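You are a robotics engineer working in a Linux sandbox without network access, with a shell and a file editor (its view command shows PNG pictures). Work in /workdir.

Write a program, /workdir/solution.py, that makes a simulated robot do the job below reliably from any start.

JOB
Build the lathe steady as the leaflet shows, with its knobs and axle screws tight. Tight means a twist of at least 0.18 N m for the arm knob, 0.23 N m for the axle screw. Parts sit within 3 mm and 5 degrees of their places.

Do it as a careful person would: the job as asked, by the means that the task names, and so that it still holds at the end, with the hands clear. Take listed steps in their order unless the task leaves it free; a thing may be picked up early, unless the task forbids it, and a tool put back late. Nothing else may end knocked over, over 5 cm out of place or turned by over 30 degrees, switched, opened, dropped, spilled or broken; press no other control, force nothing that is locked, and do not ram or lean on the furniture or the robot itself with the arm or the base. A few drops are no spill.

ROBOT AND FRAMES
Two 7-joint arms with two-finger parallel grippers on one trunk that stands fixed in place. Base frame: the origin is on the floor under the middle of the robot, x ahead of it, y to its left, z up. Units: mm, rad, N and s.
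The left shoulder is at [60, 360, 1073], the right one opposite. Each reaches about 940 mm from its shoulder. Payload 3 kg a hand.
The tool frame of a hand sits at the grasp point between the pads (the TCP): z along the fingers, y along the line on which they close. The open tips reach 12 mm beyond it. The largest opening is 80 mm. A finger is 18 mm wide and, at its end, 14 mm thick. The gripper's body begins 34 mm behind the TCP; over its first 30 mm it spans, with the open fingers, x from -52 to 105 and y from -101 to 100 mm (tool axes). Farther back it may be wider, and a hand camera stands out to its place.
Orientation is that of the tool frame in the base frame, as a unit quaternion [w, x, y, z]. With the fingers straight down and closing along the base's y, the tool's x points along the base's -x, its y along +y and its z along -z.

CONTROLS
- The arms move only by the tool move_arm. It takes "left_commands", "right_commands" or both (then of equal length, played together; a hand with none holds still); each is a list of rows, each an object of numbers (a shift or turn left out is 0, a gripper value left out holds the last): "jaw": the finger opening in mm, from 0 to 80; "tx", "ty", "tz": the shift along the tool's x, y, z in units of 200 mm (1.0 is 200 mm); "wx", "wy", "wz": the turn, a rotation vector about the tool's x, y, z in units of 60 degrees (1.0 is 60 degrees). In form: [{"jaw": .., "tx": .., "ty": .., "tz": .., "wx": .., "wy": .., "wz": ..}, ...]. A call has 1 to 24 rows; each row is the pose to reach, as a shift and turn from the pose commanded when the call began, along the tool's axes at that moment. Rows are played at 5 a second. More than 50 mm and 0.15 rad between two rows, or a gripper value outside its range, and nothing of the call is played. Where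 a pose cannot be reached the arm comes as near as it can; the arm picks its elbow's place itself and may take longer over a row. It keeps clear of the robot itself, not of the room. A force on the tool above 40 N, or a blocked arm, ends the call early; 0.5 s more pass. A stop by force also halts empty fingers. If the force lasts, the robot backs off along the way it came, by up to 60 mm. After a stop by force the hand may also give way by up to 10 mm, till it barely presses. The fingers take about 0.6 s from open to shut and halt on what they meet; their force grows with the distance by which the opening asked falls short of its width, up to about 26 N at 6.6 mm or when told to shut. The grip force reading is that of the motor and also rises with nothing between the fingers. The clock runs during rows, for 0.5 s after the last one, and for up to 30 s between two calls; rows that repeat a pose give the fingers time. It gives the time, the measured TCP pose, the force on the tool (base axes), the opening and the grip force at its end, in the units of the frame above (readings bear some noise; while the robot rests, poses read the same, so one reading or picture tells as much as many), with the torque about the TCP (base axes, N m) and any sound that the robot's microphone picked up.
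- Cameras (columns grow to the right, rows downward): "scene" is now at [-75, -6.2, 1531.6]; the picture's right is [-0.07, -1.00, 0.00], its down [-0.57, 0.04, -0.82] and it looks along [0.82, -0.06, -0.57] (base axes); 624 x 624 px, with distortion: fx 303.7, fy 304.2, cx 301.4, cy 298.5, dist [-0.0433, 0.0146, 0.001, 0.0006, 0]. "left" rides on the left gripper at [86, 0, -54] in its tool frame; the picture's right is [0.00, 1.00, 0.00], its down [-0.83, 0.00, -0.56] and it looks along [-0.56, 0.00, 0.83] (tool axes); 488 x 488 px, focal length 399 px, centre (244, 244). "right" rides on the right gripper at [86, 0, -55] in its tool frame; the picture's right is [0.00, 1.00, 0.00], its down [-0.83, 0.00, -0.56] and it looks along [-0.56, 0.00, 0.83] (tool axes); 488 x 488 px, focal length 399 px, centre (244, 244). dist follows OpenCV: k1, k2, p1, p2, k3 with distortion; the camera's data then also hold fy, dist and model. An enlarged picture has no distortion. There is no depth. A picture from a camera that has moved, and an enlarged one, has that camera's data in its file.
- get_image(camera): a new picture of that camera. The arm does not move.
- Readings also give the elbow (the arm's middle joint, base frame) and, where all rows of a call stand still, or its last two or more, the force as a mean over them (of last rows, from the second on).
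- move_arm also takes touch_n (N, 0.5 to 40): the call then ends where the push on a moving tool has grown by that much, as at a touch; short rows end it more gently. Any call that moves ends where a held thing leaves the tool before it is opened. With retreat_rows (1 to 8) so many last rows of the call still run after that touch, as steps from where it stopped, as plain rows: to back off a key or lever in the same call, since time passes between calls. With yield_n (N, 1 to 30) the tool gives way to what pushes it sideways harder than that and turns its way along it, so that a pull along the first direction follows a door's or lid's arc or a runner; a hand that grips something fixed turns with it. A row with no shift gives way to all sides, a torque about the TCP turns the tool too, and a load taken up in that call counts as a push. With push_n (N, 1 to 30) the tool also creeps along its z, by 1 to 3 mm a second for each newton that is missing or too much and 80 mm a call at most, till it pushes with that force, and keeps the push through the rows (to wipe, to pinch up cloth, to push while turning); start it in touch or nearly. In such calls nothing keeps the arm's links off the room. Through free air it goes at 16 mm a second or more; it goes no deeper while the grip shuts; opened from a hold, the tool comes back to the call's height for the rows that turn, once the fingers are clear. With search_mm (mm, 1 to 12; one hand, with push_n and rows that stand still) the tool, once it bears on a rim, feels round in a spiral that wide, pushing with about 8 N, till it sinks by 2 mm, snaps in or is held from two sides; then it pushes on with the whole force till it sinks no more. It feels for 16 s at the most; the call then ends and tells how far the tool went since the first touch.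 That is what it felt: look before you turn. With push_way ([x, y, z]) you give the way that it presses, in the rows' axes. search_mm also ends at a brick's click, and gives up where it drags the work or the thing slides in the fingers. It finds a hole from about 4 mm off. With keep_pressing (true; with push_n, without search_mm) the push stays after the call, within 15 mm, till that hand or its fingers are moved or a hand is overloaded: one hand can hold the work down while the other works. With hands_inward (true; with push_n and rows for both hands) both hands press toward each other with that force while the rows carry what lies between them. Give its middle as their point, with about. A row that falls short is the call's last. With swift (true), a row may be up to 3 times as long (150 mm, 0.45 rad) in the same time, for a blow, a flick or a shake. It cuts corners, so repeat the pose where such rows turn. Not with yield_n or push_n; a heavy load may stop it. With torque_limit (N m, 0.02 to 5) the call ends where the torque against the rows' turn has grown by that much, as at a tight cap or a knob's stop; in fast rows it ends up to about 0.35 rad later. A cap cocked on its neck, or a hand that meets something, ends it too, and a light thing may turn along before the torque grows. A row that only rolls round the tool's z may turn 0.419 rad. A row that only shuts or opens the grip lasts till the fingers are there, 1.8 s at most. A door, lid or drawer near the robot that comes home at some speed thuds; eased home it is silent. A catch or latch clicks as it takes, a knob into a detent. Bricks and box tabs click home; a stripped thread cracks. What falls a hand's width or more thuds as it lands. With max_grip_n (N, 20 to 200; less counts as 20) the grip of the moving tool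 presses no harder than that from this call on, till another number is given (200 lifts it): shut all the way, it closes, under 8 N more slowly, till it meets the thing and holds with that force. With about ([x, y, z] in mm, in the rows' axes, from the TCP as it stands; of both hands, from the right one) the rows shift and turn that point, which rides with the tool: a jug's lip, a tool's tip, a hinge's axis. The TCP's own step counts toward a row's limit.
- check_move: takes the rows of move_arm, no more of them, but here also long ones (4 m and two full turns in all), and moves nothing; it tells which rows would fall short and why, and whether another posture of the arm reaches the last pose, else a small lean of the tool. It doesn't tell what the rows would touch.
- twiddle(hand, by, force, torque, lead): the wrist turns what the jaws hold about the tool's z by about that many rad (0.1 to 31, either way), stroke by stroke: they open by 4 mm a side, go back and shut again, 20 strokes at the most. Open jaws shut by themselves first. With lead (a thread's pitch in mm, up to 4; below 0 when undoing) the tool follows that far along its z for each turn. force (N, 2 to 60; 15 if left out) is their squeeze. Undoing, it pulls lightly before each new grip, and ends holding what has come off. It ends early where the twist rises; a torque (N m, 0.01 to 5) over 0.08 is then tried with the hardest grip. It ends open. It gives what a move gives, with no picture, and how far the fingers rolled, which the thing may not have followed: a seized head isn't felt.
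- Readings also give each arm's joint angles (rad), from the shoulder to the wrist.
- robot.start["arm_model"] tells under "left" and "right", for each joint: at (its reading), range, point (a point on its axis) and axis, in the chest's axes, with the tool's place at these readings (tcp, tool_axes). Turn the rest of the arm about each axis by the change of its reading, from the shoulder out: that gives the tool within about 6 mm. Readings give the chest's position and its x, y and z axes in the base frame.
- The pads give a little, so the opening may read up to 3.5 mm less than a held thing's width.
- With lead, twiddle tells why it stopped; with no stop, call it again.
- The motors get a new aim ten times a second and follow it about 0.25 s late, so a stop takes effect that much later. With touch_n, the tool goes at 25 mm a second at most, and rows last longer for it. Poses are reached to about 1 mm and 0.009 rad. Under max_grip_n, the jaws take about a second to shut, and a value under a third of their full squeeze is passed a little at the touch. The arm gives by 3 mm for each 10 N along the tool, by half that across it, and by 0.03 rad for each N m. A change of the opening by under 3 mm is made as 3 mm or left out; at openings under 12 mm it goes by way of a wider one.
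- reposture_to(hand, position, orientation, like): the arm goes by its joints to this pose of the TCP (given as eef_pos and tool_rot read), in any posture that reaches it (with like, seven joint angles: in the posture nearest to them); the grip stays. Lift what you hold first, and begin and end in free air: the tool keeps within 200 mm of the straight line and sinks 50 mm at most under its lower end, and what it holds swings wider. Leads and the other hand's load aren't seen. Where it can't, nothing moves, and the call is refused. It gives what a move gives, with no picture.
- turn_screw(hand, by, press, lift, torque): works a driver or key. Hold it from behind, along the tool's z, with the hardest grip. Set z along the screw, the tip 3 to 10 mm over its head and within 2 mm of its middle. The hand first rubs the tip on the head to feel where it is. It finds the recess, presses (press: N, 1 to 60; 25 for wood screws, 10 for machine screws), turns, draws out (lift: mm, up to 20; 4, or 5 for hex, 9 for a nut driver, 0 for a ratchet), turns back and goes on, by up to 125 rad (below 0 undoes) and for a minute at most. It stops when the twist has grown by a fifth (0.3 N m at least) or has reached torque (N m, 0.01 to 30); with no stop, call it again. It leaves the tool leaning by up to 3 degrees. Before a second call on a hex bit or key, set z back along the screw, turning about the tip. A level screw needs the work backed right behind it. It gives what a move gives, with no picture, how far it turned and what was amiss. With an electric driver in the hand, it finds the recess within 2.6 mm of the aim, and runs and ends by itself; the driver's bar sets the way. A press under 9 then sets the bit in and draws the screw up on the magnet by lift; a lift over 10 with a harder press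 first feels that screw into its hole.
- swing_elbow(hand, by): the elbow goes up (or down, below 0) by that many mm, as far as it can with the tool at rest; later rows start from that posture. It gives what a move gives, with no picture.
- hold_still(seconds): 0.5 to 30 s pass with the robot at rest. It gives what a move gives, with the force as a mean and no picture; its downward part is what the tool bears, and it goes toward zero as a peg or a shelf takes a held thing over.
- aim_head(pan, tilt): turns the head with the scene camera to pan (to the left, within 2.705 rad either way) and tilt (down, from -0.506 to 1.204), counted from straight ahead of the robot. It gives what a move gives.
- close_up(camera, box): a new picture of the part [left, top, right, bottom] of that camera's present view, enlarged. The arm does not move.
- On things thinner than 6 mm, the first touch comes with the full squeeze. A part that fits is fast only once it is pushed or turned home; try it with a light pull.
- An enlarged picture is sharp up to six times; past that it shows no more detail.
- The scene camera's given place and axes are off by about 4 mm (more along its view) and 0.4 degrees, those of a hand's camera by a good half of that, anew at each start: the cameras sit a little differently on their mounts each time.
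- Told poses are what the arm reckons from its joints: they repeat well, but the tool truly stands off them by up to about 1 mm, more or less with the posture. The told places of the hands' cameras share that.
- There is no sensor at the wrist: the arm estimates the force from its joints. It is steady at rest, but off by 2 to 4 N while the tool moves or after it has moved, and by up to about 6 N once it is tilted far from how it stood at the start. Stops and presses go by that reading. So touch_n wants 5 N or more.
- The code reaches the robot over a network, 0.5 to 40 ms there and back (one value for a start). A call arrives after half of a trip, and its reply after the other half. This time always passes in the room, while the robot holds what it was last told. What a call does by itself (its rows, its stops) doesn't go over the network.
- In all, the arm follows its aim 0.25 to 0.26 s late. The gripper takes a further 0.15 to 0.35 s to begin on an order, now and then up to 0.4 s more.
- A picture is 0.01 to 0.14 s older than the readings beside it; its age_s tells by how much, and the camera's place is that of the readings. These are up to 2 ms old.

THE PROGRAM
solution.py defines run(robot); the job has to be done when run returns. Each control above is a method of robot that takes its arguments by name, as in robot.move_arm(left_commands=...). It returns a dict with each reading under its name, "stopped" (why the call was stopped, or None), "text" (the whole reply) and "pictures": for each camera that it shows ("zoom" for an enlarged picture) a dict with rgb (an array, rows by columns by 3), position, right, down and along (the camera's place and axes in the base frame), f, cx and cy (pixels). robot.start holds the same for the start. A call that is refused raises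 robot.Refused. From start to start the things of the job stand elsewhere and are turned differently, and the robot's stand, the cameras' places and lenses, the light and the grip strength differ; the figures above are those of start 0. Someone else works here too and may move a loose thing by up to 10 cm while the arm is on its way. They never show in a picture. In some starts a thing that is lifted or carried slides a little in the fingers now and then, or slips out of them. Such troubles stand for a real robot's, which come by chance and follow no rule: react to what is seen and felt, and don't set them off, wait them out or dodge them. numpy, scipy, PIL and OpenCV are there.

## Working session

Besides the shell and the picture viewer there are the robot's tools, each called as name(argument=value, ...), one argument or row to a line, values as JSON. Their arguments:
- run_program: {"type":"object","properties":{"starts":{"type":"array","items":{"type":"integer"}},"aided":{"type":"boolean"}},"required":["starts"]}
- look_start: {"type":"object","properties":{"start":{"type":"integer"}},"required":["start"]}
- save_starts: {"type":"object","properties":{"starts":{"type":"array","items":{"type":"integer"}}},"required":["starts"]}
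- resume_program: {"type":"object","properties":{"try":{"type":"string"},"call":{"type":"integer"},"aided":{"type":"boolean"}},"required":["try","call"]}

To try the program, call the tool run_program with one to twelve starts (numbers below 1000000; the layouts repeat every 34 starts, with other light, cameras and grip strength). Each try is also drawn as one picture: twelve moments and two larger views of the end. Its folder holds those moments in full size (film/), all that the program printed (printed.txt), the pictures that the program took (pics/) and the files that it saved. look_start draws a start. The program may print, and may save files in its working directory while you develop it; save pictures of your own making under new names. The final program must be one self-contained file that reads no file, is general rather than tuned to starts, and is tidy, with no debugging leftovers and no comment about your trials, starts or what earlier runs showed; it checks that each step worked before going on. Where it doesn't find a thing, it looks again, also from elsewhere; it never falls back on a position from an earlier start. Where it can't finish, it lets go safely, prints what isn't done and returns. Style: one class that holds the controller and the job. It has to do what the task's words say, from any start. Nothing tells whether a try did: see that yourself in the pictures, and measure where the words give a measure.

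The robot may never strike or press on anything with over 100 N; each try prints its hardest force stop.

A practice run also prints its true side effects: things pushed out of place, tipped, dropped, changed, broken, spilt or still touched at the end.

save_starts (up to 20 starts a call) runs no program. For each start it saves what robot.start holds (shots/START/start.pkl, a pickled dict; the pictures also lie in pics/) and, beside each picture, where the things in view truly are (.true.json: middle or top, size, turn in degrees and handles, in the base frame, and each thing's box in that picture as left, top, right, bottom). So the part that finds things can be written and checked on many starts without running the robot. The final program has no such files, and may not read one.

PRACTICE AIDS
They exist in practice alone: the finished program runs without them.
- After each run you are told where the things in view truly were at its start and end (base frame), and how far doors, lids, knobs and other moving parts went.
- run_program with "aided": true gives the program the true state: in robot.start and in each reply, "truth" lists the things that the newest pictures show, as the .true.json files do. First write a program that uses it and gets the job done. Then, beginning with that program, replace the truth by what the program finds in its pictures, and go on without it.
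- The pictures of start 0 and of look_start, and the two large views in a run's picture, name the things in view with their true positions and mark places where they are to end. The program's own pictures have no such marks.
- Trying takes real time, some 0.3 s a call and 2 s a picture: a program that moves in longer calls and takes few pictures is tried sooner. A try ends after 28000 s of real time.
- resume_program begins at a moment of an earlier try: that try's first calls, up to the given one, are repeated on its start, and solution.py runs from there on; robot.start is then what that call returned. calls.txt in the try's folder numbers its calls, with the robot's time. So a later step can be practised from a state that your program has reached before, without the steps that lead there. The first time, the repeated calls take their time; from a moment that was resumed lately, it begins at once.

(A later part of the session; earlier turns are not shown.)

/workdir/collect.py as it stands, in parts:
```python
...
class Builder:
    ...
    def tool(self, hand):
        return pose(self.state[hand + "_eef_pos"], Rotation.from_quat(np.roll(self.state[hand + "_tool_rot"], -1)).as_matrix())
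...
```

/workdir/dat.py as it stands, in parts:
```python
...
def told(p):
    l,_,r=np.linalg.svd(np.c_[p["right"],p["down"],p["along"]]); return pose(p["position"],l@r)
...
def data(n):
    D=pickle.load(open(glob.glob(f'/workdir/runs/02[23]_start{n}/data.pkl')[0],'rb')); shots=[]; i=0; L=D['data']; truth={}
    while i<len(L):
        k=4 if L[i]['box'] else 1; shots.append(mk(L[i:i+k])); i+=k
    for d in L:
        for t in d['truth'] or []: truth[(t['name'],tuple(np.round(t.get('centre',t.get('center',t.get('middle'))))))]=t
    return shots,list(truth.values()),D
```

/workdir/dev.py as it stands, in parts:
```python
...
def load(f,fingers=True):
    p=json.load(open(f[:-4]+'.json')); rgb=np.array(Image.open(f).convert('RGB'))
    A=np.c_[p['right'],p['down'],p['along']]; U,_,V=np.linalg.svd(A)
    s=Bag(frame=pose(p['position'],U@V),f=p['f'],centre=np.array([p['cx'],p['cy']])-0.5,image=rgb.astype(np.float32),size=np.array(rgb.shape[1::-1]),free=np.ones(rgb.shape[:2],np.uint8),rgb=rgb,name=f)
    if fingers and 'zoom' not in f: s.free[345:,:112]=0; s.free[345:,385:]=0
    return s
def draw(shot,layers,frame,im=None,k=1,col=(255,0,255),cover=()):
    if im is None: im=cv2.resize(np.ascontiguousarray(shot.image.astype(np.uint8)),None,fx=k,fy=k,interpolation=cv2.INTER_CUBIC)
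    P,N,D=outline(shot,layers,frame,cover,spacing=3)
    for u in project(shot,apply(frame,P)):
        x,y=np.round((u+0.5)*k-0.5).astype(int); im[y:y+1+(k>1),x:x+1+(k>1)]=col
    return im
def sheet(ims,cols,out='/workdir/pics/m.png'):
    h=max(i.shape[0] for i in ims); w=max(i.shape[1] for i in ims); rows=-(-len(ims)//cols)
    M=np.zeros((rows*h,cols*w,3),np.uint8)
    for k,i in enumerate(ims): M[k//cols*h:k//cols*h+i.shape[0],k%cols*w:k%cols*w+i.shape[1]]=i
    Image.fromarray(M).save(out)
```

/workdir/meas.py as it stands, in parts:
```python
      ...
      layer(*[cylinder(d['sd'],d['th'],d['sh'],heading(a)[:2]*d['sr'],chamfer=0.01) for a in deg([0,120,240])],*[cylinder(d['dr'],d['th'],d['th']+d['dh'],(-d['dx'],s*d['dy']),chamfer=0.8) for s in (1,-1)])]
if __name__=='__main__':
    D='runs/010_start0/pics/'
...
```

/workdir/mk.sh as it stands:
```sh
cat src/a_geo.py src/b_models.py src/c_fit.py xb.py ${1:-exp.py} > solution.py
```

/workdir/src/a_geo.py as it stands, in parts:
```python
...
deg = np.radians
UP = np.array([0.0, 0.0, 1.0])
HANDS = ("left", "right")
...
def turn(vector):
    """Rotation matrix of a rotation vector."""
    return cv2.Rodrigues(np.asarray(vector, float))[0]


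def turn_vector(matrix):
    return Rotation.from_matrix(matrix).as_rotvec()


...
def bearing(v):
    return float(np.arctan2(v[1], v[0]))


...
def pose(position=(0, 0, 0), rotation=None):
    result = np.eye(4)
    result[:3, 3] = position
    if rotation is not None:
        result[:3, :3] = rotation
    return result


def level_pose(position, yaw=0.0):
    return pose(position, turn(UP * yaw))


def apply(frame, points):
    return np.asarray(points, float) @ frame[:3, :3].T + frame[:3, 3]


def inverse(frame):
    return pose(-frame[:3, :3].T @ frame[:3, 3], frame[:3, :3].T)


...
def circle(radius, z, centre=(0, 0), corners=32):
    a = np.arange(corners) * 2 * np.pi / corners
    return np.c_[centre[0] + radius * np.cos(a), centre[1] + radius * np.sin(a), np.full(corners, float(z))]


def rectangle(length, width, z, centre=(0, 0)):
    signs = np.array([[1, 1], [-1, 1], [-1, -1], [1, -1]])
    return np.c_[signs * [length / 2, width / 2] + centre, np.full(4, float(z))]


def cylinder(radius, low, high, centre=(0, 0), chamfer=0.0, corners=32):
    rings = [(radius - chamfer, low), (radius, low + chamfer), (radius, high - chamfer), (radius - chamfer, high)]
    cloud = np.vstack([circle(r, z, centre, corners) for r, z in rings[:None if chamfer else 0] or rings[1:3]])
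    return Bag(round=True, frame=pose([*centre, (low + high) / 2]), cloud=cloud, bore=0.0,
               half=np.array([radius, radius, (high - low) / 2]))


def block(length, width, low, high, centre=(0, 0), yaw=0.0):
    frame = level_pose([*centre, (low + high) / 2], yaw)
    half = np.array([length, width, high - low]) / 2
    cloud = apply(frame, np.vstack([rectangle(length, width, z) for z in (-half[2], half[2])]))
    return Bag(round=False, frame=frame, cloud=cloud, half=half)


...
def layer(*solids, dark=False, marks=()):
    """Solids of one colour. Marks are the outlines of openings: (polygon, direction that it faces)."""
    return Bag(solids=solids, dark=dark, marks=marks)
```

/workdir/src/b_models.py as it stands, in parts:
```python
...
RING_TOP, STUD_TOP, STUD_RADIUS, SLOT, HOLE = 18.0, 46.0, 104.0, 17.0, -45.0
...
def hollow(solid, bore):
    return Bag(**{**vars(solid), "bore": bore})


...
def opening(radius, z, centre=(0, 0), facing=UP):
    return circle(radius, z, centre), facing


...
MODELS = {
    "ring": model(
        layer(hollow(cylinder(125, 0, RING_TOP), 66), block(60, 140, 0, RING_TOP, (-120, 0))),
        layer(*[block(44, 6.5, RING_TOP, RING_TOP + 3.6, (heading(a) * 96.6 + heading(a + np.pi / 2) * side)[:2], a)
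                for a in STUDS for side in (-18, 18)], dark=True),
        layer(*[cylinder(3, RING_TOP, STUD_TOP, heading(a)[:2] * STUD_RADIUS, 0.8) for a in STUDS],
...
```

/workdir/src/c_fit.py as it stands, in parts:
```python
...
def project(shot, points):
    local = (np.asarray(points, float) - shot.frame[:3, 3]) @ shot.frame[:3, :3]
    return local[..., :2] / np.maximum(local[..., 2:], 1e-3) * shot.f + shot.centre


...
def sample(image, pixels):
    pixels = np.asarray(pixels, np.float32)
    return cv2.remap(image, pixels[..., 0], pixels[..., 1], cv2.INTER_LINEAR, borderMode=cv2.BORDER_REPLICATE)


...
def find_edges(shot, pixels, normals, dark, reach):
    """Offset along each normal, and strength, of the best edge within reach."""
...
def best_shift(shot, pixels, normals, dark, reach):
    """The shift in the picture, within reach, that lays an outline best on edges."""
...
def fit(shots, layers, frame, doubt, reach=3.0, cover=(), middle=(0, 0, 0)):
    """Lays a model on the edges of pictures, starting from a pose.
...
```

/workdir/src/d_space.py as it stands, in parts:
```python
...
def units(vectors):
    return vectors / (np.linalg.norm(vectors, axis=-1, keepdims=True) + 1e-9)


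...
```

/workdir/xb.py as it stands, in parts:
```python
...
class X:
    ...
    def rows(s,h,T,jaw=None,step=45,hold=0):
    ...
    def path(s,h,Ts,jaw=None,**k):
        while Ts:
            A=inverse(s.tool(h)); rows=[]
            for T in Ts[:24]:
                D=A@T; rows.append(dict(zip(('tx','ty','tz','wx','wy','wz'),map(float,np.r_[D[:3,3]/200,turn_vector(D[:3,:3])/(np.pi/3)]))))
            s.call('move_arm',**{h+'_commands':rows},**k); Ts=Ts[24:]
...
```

View /workdir/pics/m.png

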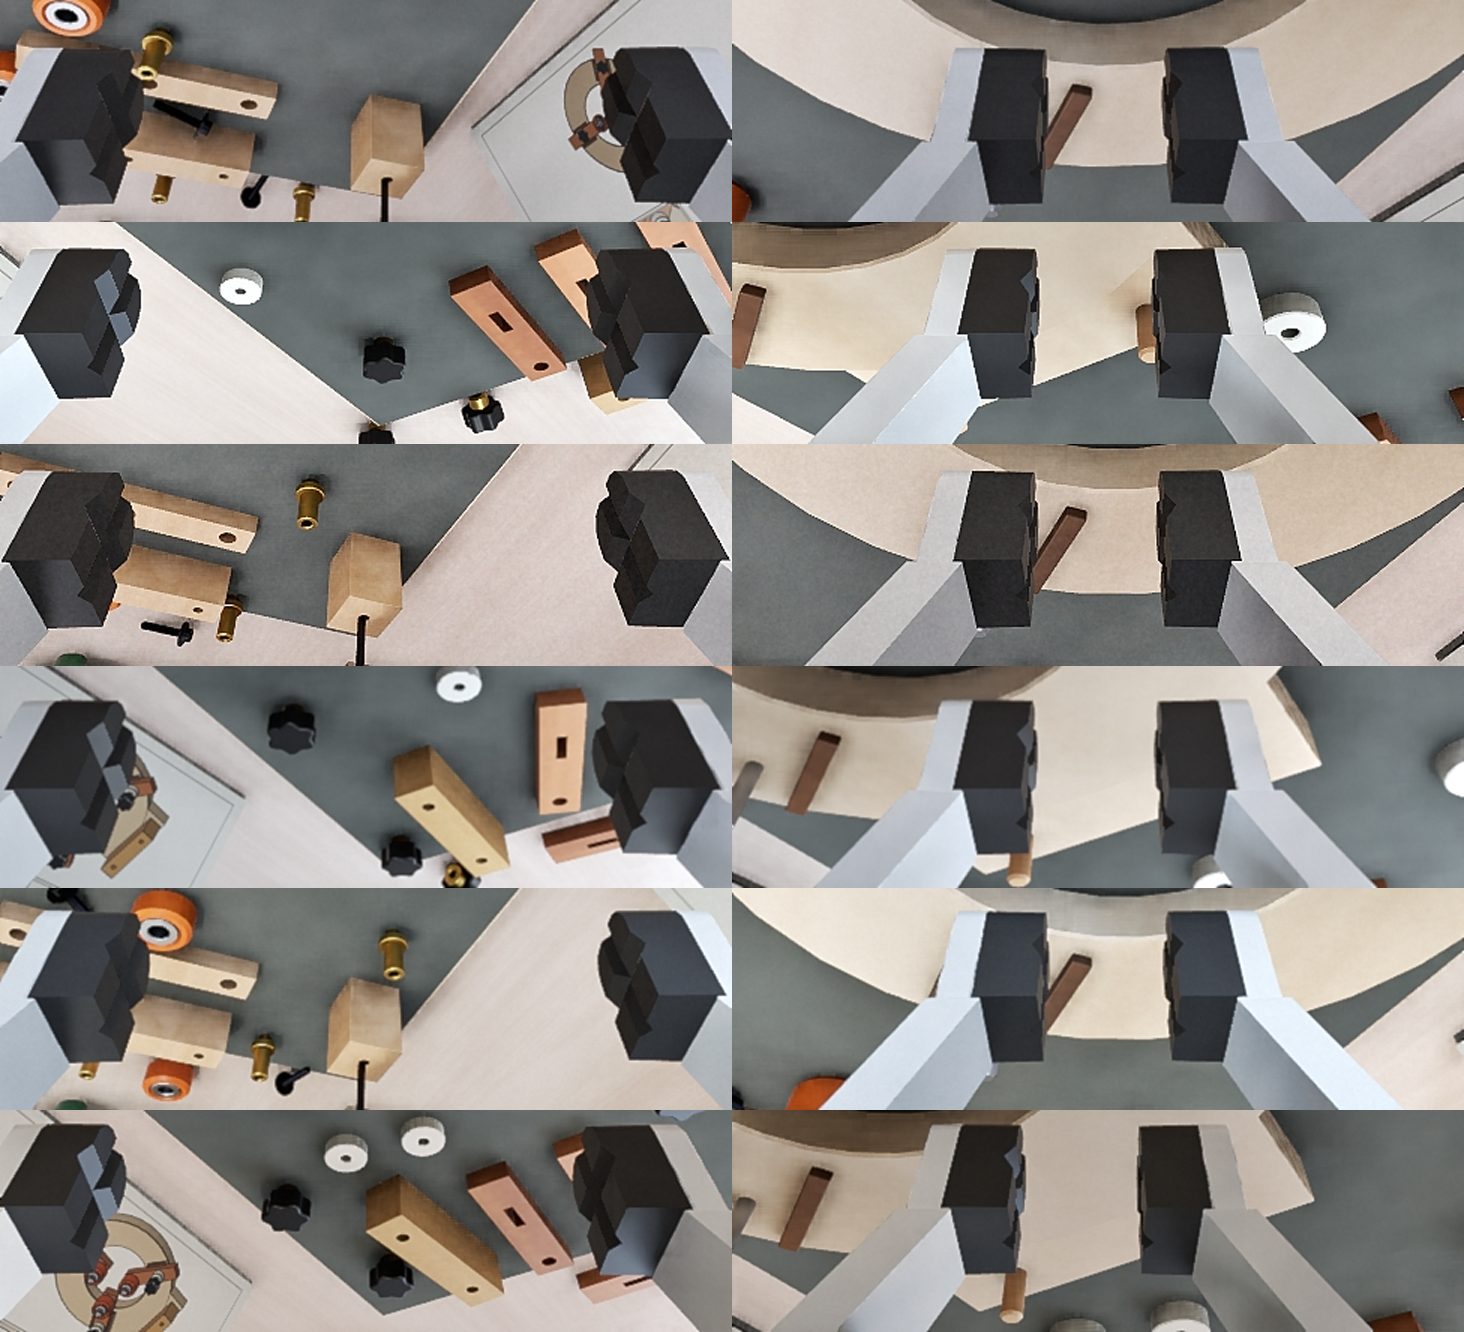

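```bash
cd /workdir && python3 - <<'E'
exec(open('/workdir/dat.py').read())
shots,truth,D=data(11)
L=[d for d in D['data'] if d['hand']=='right']
for d in L[:1]+L[5:9]+L[-4:]:
    E=inverse(D['mount']['right'])@inverse(d['tool'])@told(d['p']); print(d['tag'],E[:3,3],turn_vector(E[:3,:3])*1000)
S=pickle.load(open('shots/3/start.pkl','rb')); np.set_printoptions(precision=6); print(S['left_tool_rot'],S['left_eef_pos'],S['pictures']['left']['right'],S['pictures']['left']['position'])
E
```

```text
first [-3.16 -2.08 -0.97] [-1.62  3.26 -0.42]
view-325 [-2.87 -2.02 -0.89] [-2.12  3.55  0.43]
view-325 [-2.87 -2.12 -0.89] [-2.22  3.35  0.64]
view-325 [-2.87 -2.12 -0.89] [-2.22  3.05  0.94]
view-325 [-2.77 -2.02 -0.89] [-2.27  2.85  1.24]
far [ 0.01 -1.78 -1.3 ] [-0.47 -0.87  0.6 ]
near [-0.02 -1.31 -1.22] [-0.82  1.7  -0.55]
near [-3.23  0.03 -0.3 ] [-0.3   3.36  1.29]
far [-2.86  0.56 -0.09] [0.41 2.45 0.52]
[0.0, 0.0, 1.0, 0.0] [516.4, 100.2, 1082.7] [-0.001   1.      0.0012] [ 430.6  100.2 1137.6]
```

```bash
cd /workdir && python3 - <<'E'
exec(open('/workdir/dat.py').read())
for n in (11,13,16):
  shots,truth,D=data(n)
  for h in HANDS:
    L=[d for d in D['data'] if d['hand']==h and (not d['box'] or d['box'][:2]==[70,0])]
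    M0=pose([86,0,-54.5],np.array([[0,1,0],[-.8274,0,-.5616],[-.5616,0,.8274]]).T)
    def res(x):
        out=[]
        for d in L:
            C=d['tool']@M0@pose(x[:3],turn(x[3:6]/1000)); C=pose(C[:3,3]+x[6:9],turn(x[9:]/1000)@C[:3,:3]); E=inverse(C)@told(d['p']); out.append(np.r_[E[:3,3],turn_vector(E[:3,:3])*300])
        return np.concatenate(out)
    r=least_squares(res,np.zeros(12)); print(n,h,'mount',r.x[:6],'world',r.x[6:],'rms',r.fun.std().round(2))
E
```

```text
11 left mount [-0.09  0.24  0.24 -0.27  0.27 -0.06] world [-0.26  0.45  0.85 -0.54  1.57 -0.95] rms 0.18
11 right mount [-0.04  0.42 -0.05 -0.79 -0.1   0.03] world [ 1.05  1.53  0.6  -0.91  1.02 -0.81] rms 0.2
13 left mount [-0.08  0.2   0.52 -0.57  0.08  0.69] world [ 0.32  0.16  1.   -0.77  1.74  0.87] rms 0.12
13 right mount [-0.19  0.31  0.12 -0.39  0.27 -1.  ] world [ 1.19 -0.98  0.65 -0.65  1.23 -0.81] rms 0.2
16 left mount [-0.06  0.54 -0.22 -0.81  0.34 -0.56] world [-0.1  -0.22  0.12 -0.68 -0.02 -1.66] rms 0.14
16 right mount [-0.04  0.25  0.01 -0.96  0.28 -1.1 ] world [-1.3   0.61  0.52 -0.51 -1.44 -1.73] rms 0.21
```

```bash
cd /workdir
cat > cal.py <<'E'
exec(open('/workdir/dat.py').read())
from scipy.sparse import lil_matrix
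M0=pose([86,0,-54.5],np.array([[0,1,0],[-.8274,0,-.5616],[-.5616,0,.8274]]).T)
ringl=list(MODELS['ring'].layers); ringl[0]=layer(*ringl[0].solids,marks=[opening(66,RING_TOP)])
def padpts(w,c):
    out=[]
    for sg in (1,-1):
        out.append(np.linspace([c[0],sg*(w/2+c[1]),-3],[c[0],sg*(w/2+c[1]),5],9)); out.append(np.linspace([6,sg*(w/2+c[2]),c[3]],[-5,sg*(w/2+c[2]),c[3]],9))
    return np.array(out)
def padpairs(s,c):
    t=Bag(**{**vars(s),'frame':M0}); P=padpts(s.jaw,c); U=project(t,P); d=units(U[:,-1]-U[:,0]); N=d[:,::-1]*[1,-1]; N*=np.sign(N[:,:1])*np.sign(P[:,0,1:2]); N=np.repeat(N,9,0); U=U.reshape(-1,2); dark=np.ones(len(U),bool)
    ok=((U>8)&(U<480)).all(1)
    U=U+best_shift(t,U[ok],N[ok],dark[ok],20); off,st=find_edges(t,U,N,dark,7); U=U+off[:,None]*N
    return U,N,(st>30)*((U>4)&(U<484)).all(1)
sets=[]
c0=np.array([8.5,10.5,9.5,-5])
for n in (11,12,13,14,15,16,17,4):
    shots,truth,D=data(n)
    for h in HANDS:
        S=[s for s in shots if s.hand==h and s.tag in('far','near')]; R=[];P=[]
        for s in S:
            s.frame=s.tool@M0; f=fit([s],ringl,D['ring'],[4,4,4,.01,.01,.01],8); f=fit([s],ringl,f.pose,[4,4,4,.01,.01,.01],2); R.append(f.pairs[0]); P.append(padpairs(s,c0)); s.m=f.match
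        sets.append((n,h,S,R,P,D['ring'])); 
pickle.dump(None,open('/dev/null','wb'))
def res1(x,c,st,use=('far','near'),pads=1.0):
    n,h,S,R,P,ring=st; M=M0@pose(x[:3],turn(x[3:6]/1000)); ring=ring@pose(x[6:9],turn(x[9:12]/1000)); out=[]
    for s,(_,pts,U,N,w),(V,K,ok) in zip(S,R,P):
        t=Bag(f=s.f,centre=s.centre,frame=s.tool@M)
        out.append(((project(t,apply(ring,pts))-U)*N).sum(1)*w*np.sqrt(40/len(pts))*(s.tag in use))
        t.frame=M; out.append(((project(t,padpts(s.jaw,c).reshape(-1,3))-V)*K).sum(1)*ok*pads)
    return np.concatenate(out+[x[:3]/6,x[3:6]/12])
if __name__=='__main__':
    c=c0.copy(); X=[least_squares(res1,np.zeros(12),args=(c,st,('far','near'),0.),loss='soft_l1',f_scale=.5).x for st in sets]
    c=least_squares(lambda c:np.concatenate([res1(x,c,st) for x,st in zip(X,sets)]),c,loss='soft_l1',f_scale=.5).x; print('c from ring-only',c)
    for it in range(4):
        Y=[least_squares(res1,x,args=(c,st),loss='soft_l1',f_scale=.5).x for x,st in zip(X,sets)]
        c=least_squares(lambda c:np.concatenate([res1(x,c,st) for x,st in zip(Y,sets)]),c,loss='soft_l1',f_scale=.5).x; print(c)
    def tcp(x,p): # where a point at p (tool) is believed when the reference calibration is used
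        return apply(M0@inverse(M0@pose(x[:3],turn(x[3:6]/1000))),p)
    for x,y,st in zip(X,Y,sets):
        z=least_squares(res1,y,args=(c,st,('far',)),loss='soft_l1',f_scale=.5).x
        print(st[0],st[1][0],[round(s.m,2) for s in st[2]],y[:6],'ringonly-d',tcp(x,[0,0,10])-tcp(y,[0,0,10]),'far+pad-d',tcp(z,[0,0,50])-tcp(y,[0,0,50]),'ring',(st[5]@pose(y[6:9]))[:3,3],'rms',res1(y,c,st).std().round(2))
E
python3 cal.py
```

```text
c from ring-only [ 8.63  9.23  8.88 -5.74]
[ 8.43  9.31  8.2  -6.49]
[ 8.38  9.3   8.13 -6.58]
[ 8.32  9.3   8.11 -6.6 ]
[ 8.26  9.31  8.11 -6.6 ]
11 l [0.75, 0.62, 0.64, 0.72] [ 0.6   1.34 -1.55  3.14 -1.05  0.24] ringonly-d [ 0.33  0.28 -0.55] far+pad-d [-0.13  0.03 -0.  ] ring [ 753.79 -113.2   751.24] rms 0.65
11 r [0.7, 0.71, 0.69, 0.71] [-1.55 -0.4   2.14  2.34  3.    1.07] ringonly-d [ 0.8  -0.36  2.53] far+pad-d [-1.25  0.05 -0.01] ring [ 754.78 -112.14  751.61] rms 0.56
12 l [0.69, 0.63, 0.65, 0.67] [ -2.05   2.82  -4.82   1.43  12.65 -21.68] ringonly-d [ 0.33  0.1  -5.96] far+pad-d [-0.57  0.07  0.06] ring [754.48 -61.47 750.91] rms 1.15
12 r [0.72, 0.72, 0.58, 0.71] [ 2.62  2.62 -2.72  6.05 -8.35 16.98] ringonly-d [  0.09  -0.89 -24.53] far+pad-d [-0.64  0.05 -0.02] ring [754.87 -63.2  750.54] rms 1.08
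13 l [0.68, 0.66, 0.64, 0.7] [ 0.78  0.55  0.89  1.42 -3.21  0.69] ringonly-d [-0.58  0.12 -0.12] far+pad-d [ 0.08 -0.   -0.  ] ring [755.53 -62.86 749.89] rms 0.28
13 r [0.72, 0.49, 0.61, 0.72] [ 0.19  2.12  2.3   1.38 -0.11  1.68] ringonly-d [-0.67  0.35  3.45] far+pad-d [-0.02 -0.03 -0.  ] ring [755.5  -63.62 750.25] rms 0.29
14 l [0.72, 0.64, 0.62, 0.71] [ 0.54  3.99 -2.69  2.02 -2.25  1.03] ringonly-d [ 0.01  1.41 -4.13] far+pad-d [-0.11 -0.24  0.19] ring [755.38 -62.26 750.28] rms 0.92
14 r [0.71, 0.48, 0.71, 0.72] [-1.44  0.47 -0.13 -1.23 -0.51  2.91] ringonly-d [0.42 0.43 1.02] far+pad-d [-0.31 -0.04  0.  ] ring [755.64 -63.94 750.91] rms 0.43
15 l [0.72, 0.66, 0.6, 0.62] [ 1.44  2.16  2.21 -2.58 -4.37 -1.56] ringonly-d [-0.45  0.3   2.01] far+pad-d [ 0.11 -0.02  0.  ] ring [755.18 -63.02 749.94] rms 0.21
15 r [0.7, 0.42, 0.66, 0.72] [-2.24  3.19  2.11  1.33 -6.9  10.76] ringonly-d [0.51 0.86 0.03] far+pad-d [-0.5  -0.06 -0.01] ring [755.13 -63.29 750.66] rms 0.4
16 l [0.73, 0.66, 0.63, 0.71] [ 2.57  3.14 -1.62  3.01  2.31 -7.99] ringonly-d [-0.28  0.04 -3.96] far+pad-d [ 0.25  0.05 -0.06] ring [755.5  -63.68 750.8 ] rms 0.22
16 r [0.71, 0.79, 0.69, 0.71] [ -3.76   3.89   0.31   7.63  18.32 -26.61] ringonly-d [0.03 0.22 5.46] far+pad-d [-1.72  0.37  0.48] ring [754.36 -61.88 751.1 ] rms 0.41
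17 l [0.73, 0.58, 0.67, 0.72] [ 2.79 -0.28  0.93  1.59 -3.93 -1.89] ringonly-d [-1.02  0.52 -3.13] far+pad-d [ 0.11 -0.08 -0.  ] ring [ 754.41 -113.26  749.32] rms 0.38
17 r [0.71, 0.72, 0.67, 0.7] [ 0.11  2.09 -1.59  0.43  6.25 -9.44] ringonly-d [ 0.32 -0.35  6.14] far+pad-d [-1.4  -0.01  0.06] ring [ 754.79 -113.46  751.46] rms 0.67
4 l [0.73, 0.63, 0.73, 0.69] [-0.03  1.04  3.9   7.2   5.32  0.4 ] ringonly-d [-1.48 -0.28  0.77] far+pad-d [ 0.1   0.08 -0.  ] ring [ 754.27 -163.39  749.36] rms 0.43
4 r [0.71, 0.73, 0.67, 0.72] [-0.31  2.85 -0.92 10.32 -0.97 -1.36] ringonly-d [ 0.37  0.12 -0.77] far+pad-d [-1.37  0.08  0.09] ring [ 754.51 -163.89  751.33] rms 0.66
```

```bash
cd /workdir && python3 - <<'E'
src=open('/workdir/cal.py').read().replace("c0=np.array([8.5,10.5,9.5,-5])","c0=np.array([8.5,9.3,8.2,-6.4])").replace("(11,12,13,14,15,16,17,4)","(12,16)").replace("__name__=='__main__'","0")
exec(src)
ims=[]
for st in (sets[0],sets[3]):
    for s,r,p in list(zip(*st[2:5]))[:2]:
        im=cv2.resize(s.image.astype(np.uint8),None,fx=1.5,fy=1.5,interpolation=cv2.INTER_CUBIC)
        f=fit([s],ringl,st[5],[4,4,4,.01,.01,.01],8); draw(s,ringl,f.pose,im,1.5)
        for u,ok in zip(p[0],p[2]): cv2.circle(im,tuple(np.round((u+.5)*1.5-.5).astype(int)),1,(0,255,0) if ok else (255,0,0),-1)
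        ims.append(im)
sheet(ims,2)
E
```

```text
(no output)
```

View /workdir/pics/m.png

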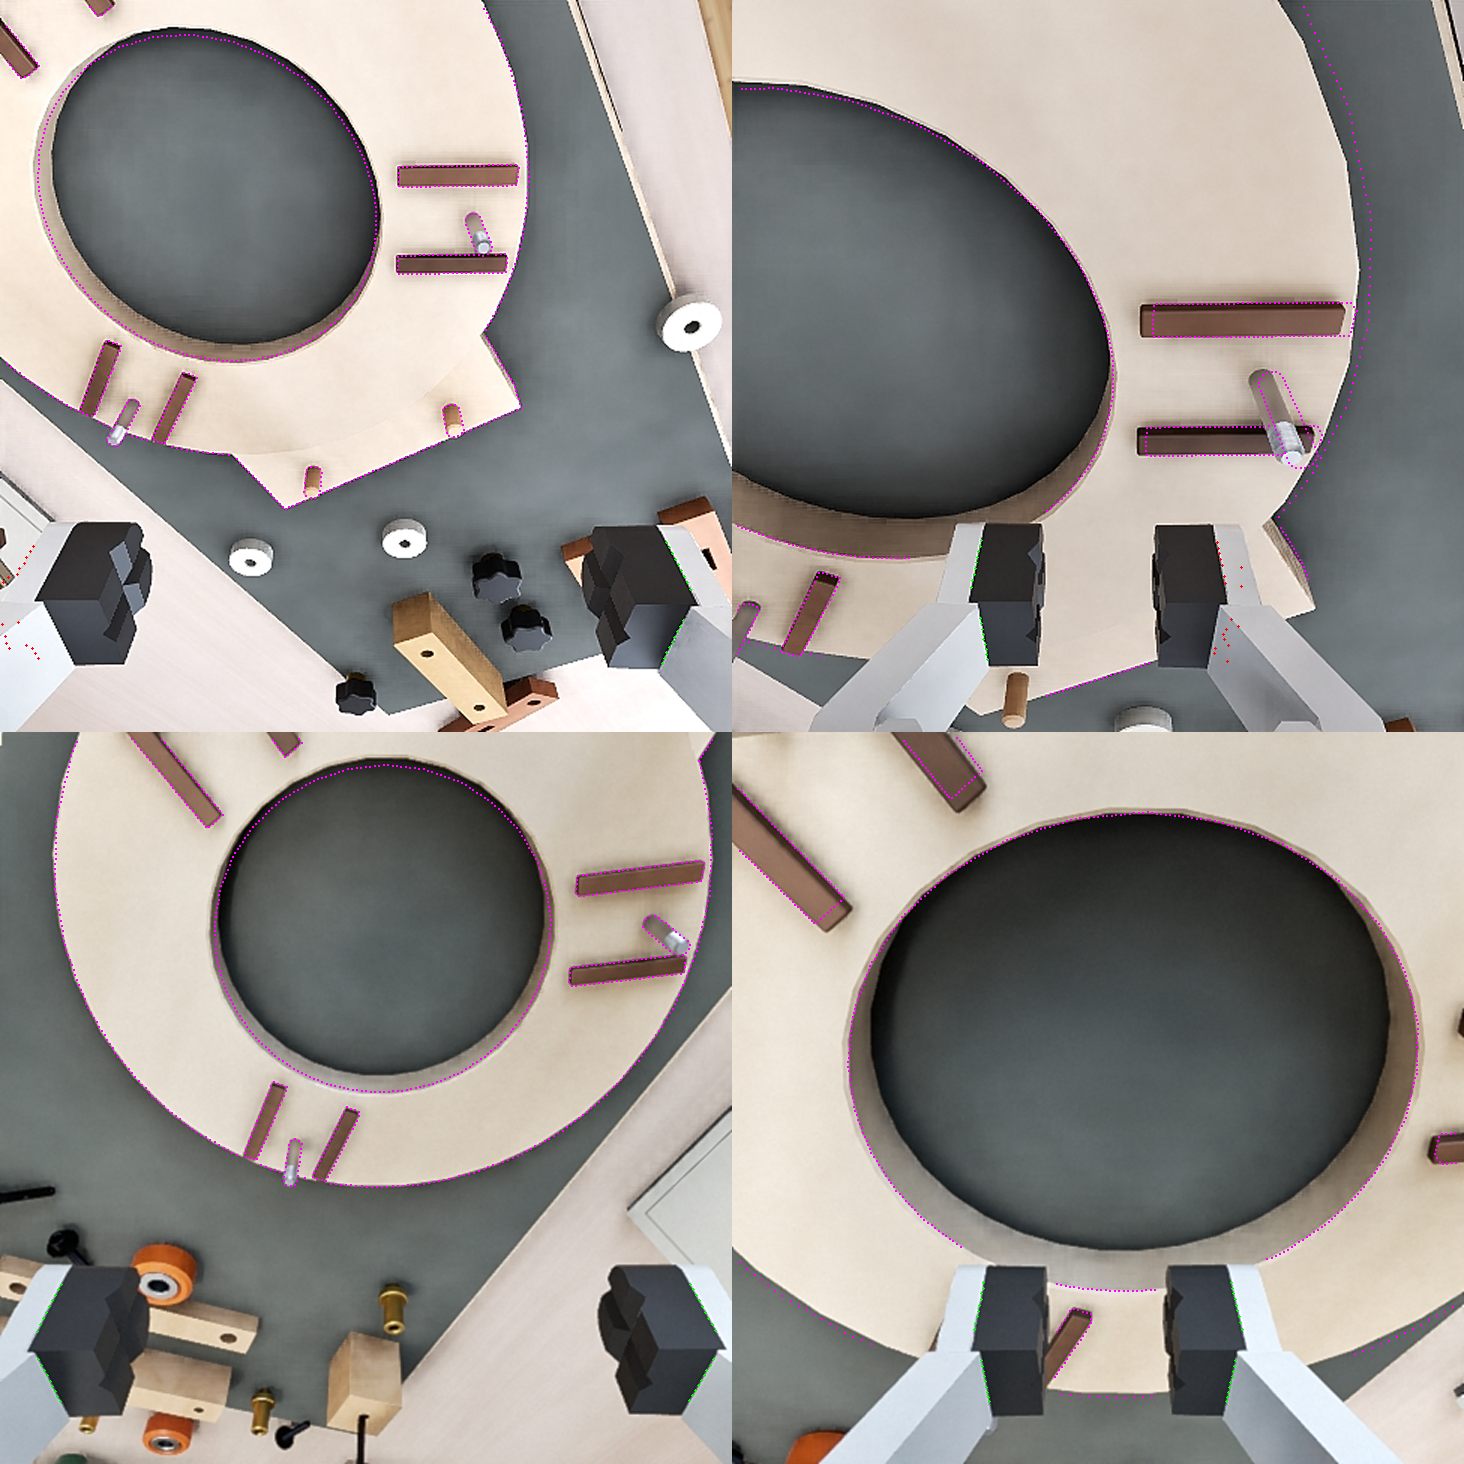

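```bash
cd /workdir && python3 - <<'E'
src=open('/workdir/cal.py').read().split('sets=[]')[0]
exec(src)
res=[]
for n in (11,13,15,16):
    shots,truth,D=data(n)
    for s in [s for s in shots if s.tag=='far']:
        s.frame=s.tool@M0; f=fit([s],MODELS['ring'].layers,D['ring'],[4,4,4,.01,.01,.01],8); f=fit([s],MODELS['ring'].layers,f.pose,[4,4,4,.01,.01,.01],2)
        a=np.arange(0,360,1.)*np.pi/180; r=np.arange(62,73,.1)
        P=np.stack([r[None]*np.cos(a)[:,None],r[None]*np.sin(a)[:,None],np.full((360,len(r)),18.)],-1)
        U=project(s,apply(f.pose,P)); g=sample(s.image,U).mean(-1); d=g[:,6:]-g[:,:-6]; rr=r[3:-3][d.argmax(1)]; ok=(sample(s.free,U)[:,50]>0)&((U[:,50]>5)&(U[:,50]<483)).all(1)
        res.append(np.where(ok,rr,np.nan)); print(n,round(f.match,2),np.nanpercentile(res[-1],[10,30,50,70,90]))
m=np.nanmedian(res,0); print(m[:60].round(1)); F=np.abs(np.fft.rfft(m-m.mean())); print(np.argsort(-F)[:5],np.angle(np.fft.rfft(m-m.mean()))[np.argsort(-F)[:5]])
E
```

```text
11 0.95 [67.2 67.4 67.6 67.8 68. ]
11 0.97 [67.  67.3 67.5 67.7 67.9]
11 0.96 [67.  67.3 67.6 67.8 68. ]
11 0.96 [66.8  67.3  67.65 68.   68.3 ]
13 0.97 [67.3  67.5  67.65 67.9  68.1 ]
13 0.97 [66.5 67.3 67.5 67.7 68. ]
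13 0.95 [66.7 67.1 67.3 67.6 67.8]
13 0.96 [67.1 67.3 67.5 67.7 67.9]
15 0.96 [67.2 67.4 67.6 67.7 67.9]
15 0.97 [67.09 67.3  67.5  67.7  67.9 ]
15 0.95 [66.67 67.1  67.3  67.5  67.8 ]
15 0.94 [67.1 67.3 67.4 67.6 67.8]
16 0.96 [67.2 67.4 67.6 67.8 68. ]
16 0.96 [66.8 67.2 67.4 67.6 67.8]
16 0.95 [66.7  67.1  67.35 67.6  67.8 ]
16 0.95 [67.1 67.3 67.5 67.7 68. ]
[67.2 67.3 67.3 67.4 67.4 67.5 67.5 67.5 67.3 67.3 67.3 67.2 67.1 67.1 67.2 67.3 67.3 67.3 67.3 67.3 67.2 67.2 67.2 67.1 67.  67.4 67.4 67.5 67.7 67.5 67.4 67.3 67.4 67.3 67.2 67.3 67.4 67.3 67.4
 67.6 67.6 67.4 67.4 67.3 67.3 67.3 67.3 67.3 67.4 67.5 67.6 67.6 67.4 67.3 67.4 67.3 67.2 67.3 67.3 67.4]
[ 1 32 64  4 14] [ 2.37  3.07  0.31 -2.39 -0.58]
```

```bash
cd /workdir && python3 - <<'E'
p='src/b_models.py'; s=open(p).read()
s=s.replace("""layer(hollow(cylinder(125, 0, RING_TOP), 66), block(60, 140, 0, RING_TOP, (-120, 0))),""","""layer(hollow(cylinder(125, 0, RING_TOP), 66), block(60, 140, 0, RING_TOP, (-120, 0)),
              marks=[(circle(67.5, RING_TOP, corners=64), UP)]),""")
open(p,'w').write(s)
p='cal.py'; s=open(p).read()
s=s.replace("; ringl[0]=layer(*ringl[0].solids,marks=[opening(66,RING_TOP)])","")
s=s.replace("    U=U+best_shift(t,U[ok],N[ok],dark[ok],20); off","    for k in (slice(0,18),slice(18,36)):\n        for rr in (27,6): U[k]+=best_shift(t,U[k],N[k],dark[k],rr)\n    off").replace("dark,7)","dark,3)")
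s=s.replace("c0=np.array([8.5,10.5,9.5,-5])","c0=np.array([8.5,9.3,8.2,-6.4])")
open(p,'w').write(s)
E
python3 cal.py
```

```text
c from ring-only [ 8.55  9.4   8.19 -5.89]
[ 8.55  9.39  8.03 -6.09]
[ 8.54  9.39  8.02 -6.1 ]
[ 8.54  9.39  8.02 -6.1 ]
[ 8.53  9.39  8.02 -6.1 ]
11 l [0.94, 0.89, 0.86, 0.92] [ 0.56  0.63 -1.25  2.82 -1.08 -0.53] ringonly-d [-0.2   0.02 -0.06] far+pad-d [ 0.02  0.01 -0.  ] ring [ 754.85 -113.72  749.36] rms 0.2
11 r [0.94, 0.88, 0.81, 0.96] [-1.43 -2.2   1.88  0.3   2.1   2.24] ringonly-d [ 0.04 -0.19 -1.16] far+pad-d [-0.05  0.03 -0.  ] ring [ 754.89 -112.03  749.22] rms 0.18
12 l [0.94, 0.85, 0.84, 0.94] [-0.22  1.47 -5.14  0.13 -1.12 -6.99] ringonly-d [-0.08  0.   -4.04] far+pad-d [-0.01  0.   -0.  ] ring [754.7  -63.29 748.6 ] rms 0.19
12 r [0.95, 0.87, 0.85, 0.95] [ 1.26  0.6  -3.19  0.82  1.4  -1.31] ringonly-d [ 0.08 -0.17 -0.65] far+pad-d [-0.09  0.02  0.  ] ring [754.89 -63.45 748.6 ] rms 0.16
13 l [0.95, 0.88, 0.83, 0.97] [ 0.64 -0.08  1.28  0.58 -2.2   0.42] ringonly-d [ 0.14  0.1  -1.23] far+pad-d [-0.04 -0.01 -0.  ] ring [755.24 -62.65 748.42] rms 0.17
13 r [0.94, 0.91, 0.86, 0.95] [ 0.19  1.4   2.68  0.07 -0.23  1.93] ringonly-d [-0.03  0.27  4.94] far+pad-d [-0.02 -0.04  0.  ] ring [755.24 -63.47 748.75] rms 0.17
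14 l [0.95, 0.87, 0.83, 0.97] [ 0.16  3.15 -2.61  0.95  2.   -0.73] ringonly-d [ 0.12  0.1  -2.43] far+pad-d [-0.05 -0.01  0.  ] ring [755.73 -61.7  748.75] rms 0.18
14 r [0.95, 0.91, 0.85, 0.95] [-1.46 -0.31  0.08 -1.56  0.06  2.76] ringonly-d [-0.05 -0.13  0.01] far+pad-d [-0.01  0.02  0.  ] ring [755.29 -63.3  749.31] rms 0.16
15 l [0.95, 0.88, 0.83, 0.96] [ 1.3   1.49  2.62 -4.05 -3.59 -3.27] ringonly-d [0.17 0.16 6.03] far+pad-d [-0.04 -0.01 -0.  ] ring [754.98 -62.71 748.57] rms 0.18
15 r [0.95, 0.89, 0.81, 0.95] [-2.9   2.11  2.3  -0.24 -2.06  3.7 ] ringonly-d [0.13 0.2  2.63] far+pad-d [-0.13 -0.03  0.  ] ring [754.88 -62.64 749.01] rms 0.16
16 l [0.94, 0.88, 0.84, 0.95] [ 2.99  2.81 -1.11  3.84 -0.92 -2.82] ringonly-d [ 0.24 -0.02 -2.15] far+pad-d [-0.05  0.01  0.  ] ring [754.96 -63.82 749.16] rms 0.19
16 r [0.95, 0.92, 0.84, 0.95] [-1.61  1.04 -0.62 -0.21  2.04  2.44] ringonly-d [-0.01 -0.22  2.45] far+pad-d [-0.06  0.03 -0.  ] ring [754.59 -62.02 748.86] rms 0.17
17 l [0.95, 0.88, 0.84, 0.95] [ 2.7  -1.12  1.37 -1.11 -2.53 -0.13] ringonly-d [-0.29  0.01  1.17] far+pad-d [0.05 0.   0.  ] ring [ 754.53 -113.06  748.38] rms 0.18
17 r [0.95, 0.83, 0.78, 0.96] [ 1.21 -0.06 -2.05 -3.17 -0.8  -1.  ] ringonly-d [-0.07 -0.16 -0.08] far+pad-d [ 0.03  0.03 -0.  ] ring [ 754.81 -113.36  749.06] rms 0.16
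4 l [0.95, 0.85, 0.84, 0.96] [-0.04 -0.14  4.78  2.17  4.44 -1.37] ringonly-d [-0.17 -0.04  5.93] far+pad-d [0.11 0.01 0.  ] ring [ 754.95 -163.2   748.98] rms 0.24
4 r [0.93, 0.9, 0.81, 0.95] [-0.67  0.73 -1.4   6.36  0.78 -1.16] ringonly-d [-0.05  0.1   3.5 ] far+pad-d [-0.03 -0.02 -0.  ] ring [ 754.69 -163.66  749.16] rms 0.17
```

```bash
cd /workdir && cat >> src/c_fit.py <<'E'
def stitch(tiles):
    """One picture of four (in reading order), with their exposures matched at the seams."""
    def matched(first, second, axis):
        a, b = np.take(first, [-2, -1], axis).reshape(-1, 3), np.take(second, [0, 1], axis).reshape(-1, 3)
        clipped = np.maximum(a, b).max(1) > 248
        usable = ~clipped if clipped.mean() < 0.9 else clipped
        gain = np.sqrt(np.median((a[usable] + 1) / (b[usable] + 1), 0))
        return np.concatenate([first / gain, second * gain], axis)
    return matched(matched(*tiles[:2], 1), matched(*tiles[2:], 1), 0)


def pad_edges(shot, mount):
    """The borders between each white finger and its dark pad: points (tool frame), pixels, normals, weights."""
    shot, found = Bag(**{**vars(shot), "frame": mount}), []
    for side in (1, -1):
        lines = np.array([np.linspace([8.5, 9.4, -3], [8.5, 9.4, 5], 9), np.linspace([6, 8, -6.1], [-5, 8, -6.1], 9)])
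        lines = (lines + [0, shot.jaw / 2, 0]) * [1, side, 1]
        pixels = project(shot, lines)
        along = pixels[:, -1] - pixels[:, 0]
        normals = np.repeat(side * along[:, ::-1] * [1, -1] / np.hypot(*along.T)[:, None], 9, 0)
        pixels, dark = pixels.reshape(-1, 2), np.ones(18, bool)
        for reach in (30, 6):
            pixels = pixels + best_shift(shot, pixels, normals, dark, reach)
        offsets, strength = find_edges(shot, pixels, normals, dark, 3)
        found.append((lines.reshape(-1, 3), pixels + offsets[:, None] * normals, normals, (strength > 25) * 1.0))
    return found


def calibrate(fits, mount):
    """The camera's true pose on the hand, from fits of the ring at rest and from the pads in those pictures."""
    pairs = [found.pairs[0] for found in fits]
    pads = [edges for shot, *_ in pairs for edges in pad_edges(shot, mount)]

    def corrected(frame, change):
        return frame @ pose(change[:3], turn(change[3:] / 1000))

    def misses(change):
        camera, ring = corrected(mount, change[:6]), corrected(fits[0].pose, change[6:])
        sets = [(inverse(shot.tool) @ ring, points, pixels, normals, sure * np.sqrt(40 / len(sure)))
                for shot, points, pixels, normals, sure in pairs] + [(np.eye(4), *edges) for edges in pads]
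        lens = Bag(frame=camera, f=pairs[0][0].f, centre=pairs[0][0].centre)
        return np.concatenate([((project(lens, apply(frame, points)) - pixels) * normals).sum(1) * weights
                               for frame, points, pixels, normals, weights in sets] + [change[:3] / 6, change[3:6] / 12])

    best = least_squares(misses, np.zeros(12), loss="cauchy", f_scale=0.7)
    return Bag(mount=corrected(mount, best.x[:6]), ring=corrected(fits[0].pose, best.x[6:]), error=best.fun.std())


E
cat >> dat.py <<'E'
M0=pose([86,0,-54.5],np.array([[0,1,0],[-.8274,0,-.5616],[-.5616,0,.8274]]).T)
def prepared(n):
    import os
    f=f'/workdir/pics/prep{n}.pkl'
    if os.path.exists(f): return pickle.load(open(f,'rb'))
    shots,truth,D=data(n); views=[]; rings=[]
    for h in HANDS:
        S=[s for s in shots if s.hand==h and s.tag=='far']; fits=[]
        for s in S:
            s.frame=s.tool@M0; F=D['ring']
            for r in (8,2): f1=fit([s],MODELS['ring'].layers,F,[4,4,4,.01,.01,.01],r); F=f1.pose
            fits.append(f1)
        c=calibrate(fits,M0); rings.append(c.ring); print(n,h,c.ring[:3,3],round(c.error,2))
        for s in shots:
            if s.hand==h and s.tag.startswith('view'):
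                i=[k for k,d in enumerate(D['data']) if d['tag']==s.tag]
                s.image=stitch([np.asarray(D['data'][k]['p']['rgb'],np.float32) for k in i]).astype(np.float32); s.tool=D['data'][i[2]]['tool']; s.frame=s.tool@c.mount; views.append(s)
    views.sort(key=lambda s:s.frame[1,3]); out=(views,truth,level_pose(rings[0][:3,3]/2+rings[1][:3,3]/2,bearing(rings[0][:3,0])))
    pickle.dump(out,open(f,'wb')); return out
STARTS=(11,12,13,14,15,16,17,4)
E
python3 - <<'E'
exec(open('/workdir/dat.py').read())
K={'steady foot':'foot','slotted arm':'arm','clamp washer':'washer','brass axle':'axle','steady wheel':'wheel','arm knob':'knob'}
acc={}
for n in STARTS:
    views,truth,ring=prepared(n); c=ring[:3,3]+[0,12.5,0]
    for s in views:
        def col(P):
            U=project(s,P); ok=((U>2)&(U<973)).all(1)
            return np.median(sample(s.image,U[ok][None])[0],0) if ok.sum()>=max(3,len(P)*.05) else None
        g=np.array([[x,y,0] for x in range(-150,151,10) for y in range(-390,391,10) if abs(y)>160])+c
        mat=col(g); tab=col(np.array([[x,y,-9] for x in (-185,-175,-165) for y in range(-600,601,10)])+c)
        if mat is None: continue
        def feat(v): q=np.log(v+4)-np.log(mat+4); return [q[0]-q[1],q[1]-q[2],np.log(v.mean()+4)-np.log(tab.mean()+4)]
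        acc.setdefault('matraw',[]).append([np.log(mat[0]/mat[1]),np.log(mat[1]/mat[2]),mat.mean()]); acc.setdefault('table',[]).append(feat(tab)[:2]+[tab.mean()]); acc.setdefault('mat',[]).append(feat(mat))
        for nm,P in (('ring',apply(ring,circle(70,18))),('rail',apply(ring,np.array([b.frame[:3,3] for b in MODELS['ring'].layers[1].solids]))),('rack',c+np.array([[x,-355,28] for x in (-100,-80,-20,0)]))):
            v=col(P)
            if v is not None: acc.setdefault(nm,[]).append(feat(v))
        for t in truth:
            k=K.get(t['name'])
            if not k or t['tilt']>2: continue
            F=level_pose([*t['centre'][:2],t['foot_top_z'][0]],deg(t['yaw']))
            P={'foot':rectangle(40,16,30),'arm':rectangle(60,18,12),'washer':circle(9,9),'axle':circle(5,25),'wheel':circle(16,17.6),'knob':circle(8,22)}[k]
            v=col(apply(F,P))
            if v is not None: acc.setdefault(k,[]).append(feat(v))
for k,v in acc.items(): print(k,len(v),*[np.percentile(np.array(v)[:,i],[0,10,50,90,100]) for i in range(3)])
print(set(t['name'] for t in truth)); print([t for t in truth if t['name'] not in K and 'screw' not in t['name']])
E
```

```text
11 left [ 754.95 -113.97  749.46] 2.9
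11 right [ 755.19 -112.13  749.16] 1.79
12 left [754.68 -63.56 748.64] 0.11
12 right [755.01 -63.32 748.41] 1.68
13 left [755.46 -62.67 748.41] 2.39
13 right [755.25 -63.63 748.5 ] 0.11
14 left [755.8  -61.95 748.92] 1.4
14 right [755.11 -63.28 748.96] 2.02
15 left [755.   -62.71 748.65] 2.31
15 right [754.7  -62.68 748.85] 1.82
16 left [754.99 -64.05 749.64] 1.64
16 right [754.55 -62.12 748.73] 1.78
17 left [ 754.43 -113.16  748.42] 2.16
17 right [ 754.95 -113.48  748.96] 2.01
4 left [ 754.63 -163.48  749.29] 0.14
4 right [ 754.82 -163.81  748.94] 2.35
matraw 48 [-0.09 -0.07 -0.04  0.02  0.05] [-0.04 -0.03  0.01  0.04  0.06] [ 80.65  89.32 101.46 116.22 120.21]
table 48 [0.03 0.06 0.09 0.11 0.11] [-0.04 -0.01  0.01  0.03  0.04] [171.68 185.48 202.54 223.38 228.47]
mat 48 [0. 0. 0. 0. 0.] [0. 0. 0. 0. 0.] [-0.81 -0.73 -0.67 -0.62 -0.59]
rack 16 [0.1  0.11 0.14 0.16 0.18] [0.09 0.1  0.15 0.17 0.17] [-0.07 -0.06 -0.03  0.02  0.03]
wheel 46 [0.35 0.39 0.51 0.61 0.68] [0.22 0.28 0.53 0.69 0.75] [-0.55 -0.37 -0.32 -0.17 -0.12]
axle 38 [0.08 0.12 0.27 0.35 0.38] [0.3  0.36 0.59 0.8  0.95] [-1.1  -0.78 -0.43 -0.05  0.11]
ring 16 [0.02 0.07 0.09 0.11 0.11] [0.03 0.03 0.06 0.07 0.09] [0.01 0.04 0.06 0.09 0.1 ]
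rail 16 [0.3  0.3  0.34 0.36 0.37] [0.12 0.13 0.16 0.2  0.21] [-0.85 -0.8  -0.74 -0.71 -0.69]
washer 30 [-0.01  0.05  0.06  0.07  0.07] [-0.02 -0.02  0.    0.03  0.03] [0.07 0.08 0.11 0.13 0.18]
foot 15 [0.12 0.15 0.18 0.2  0.21] [0.22 0.22 0.24 0.29 0.3 ] [-0.21 -0.16 -0.13 -0.09 -0.07]
arm 40 [0.24 0.27 0.35 0.45 0.48] [0.2  0.23 0.27 0.3  0.34] [-0.51 -0.43 -0.3  -0.15 -0.14]
knob 30 [0.02 0.02 0.04 0.05 0.07] [-0.1  -0.08 -0.07 -0.05 -0.01] [-1.57 -1.47 -1.38 -1.12 -0.85]
{'arm knob', 'slotted arm', 'steady foot', 'brass axle', 'steady wheel', 'clamp washer', 'axle screw', 'steady ring'}
[{'name': 'steady ring', 'centre': [755.0, -150.0, 772.0], 'size': [275.0, 246.0, 46.0], 'yaw': -90.0, 'tilt': 0, 'foot_top_z': [749.0, 795.0]}]
```

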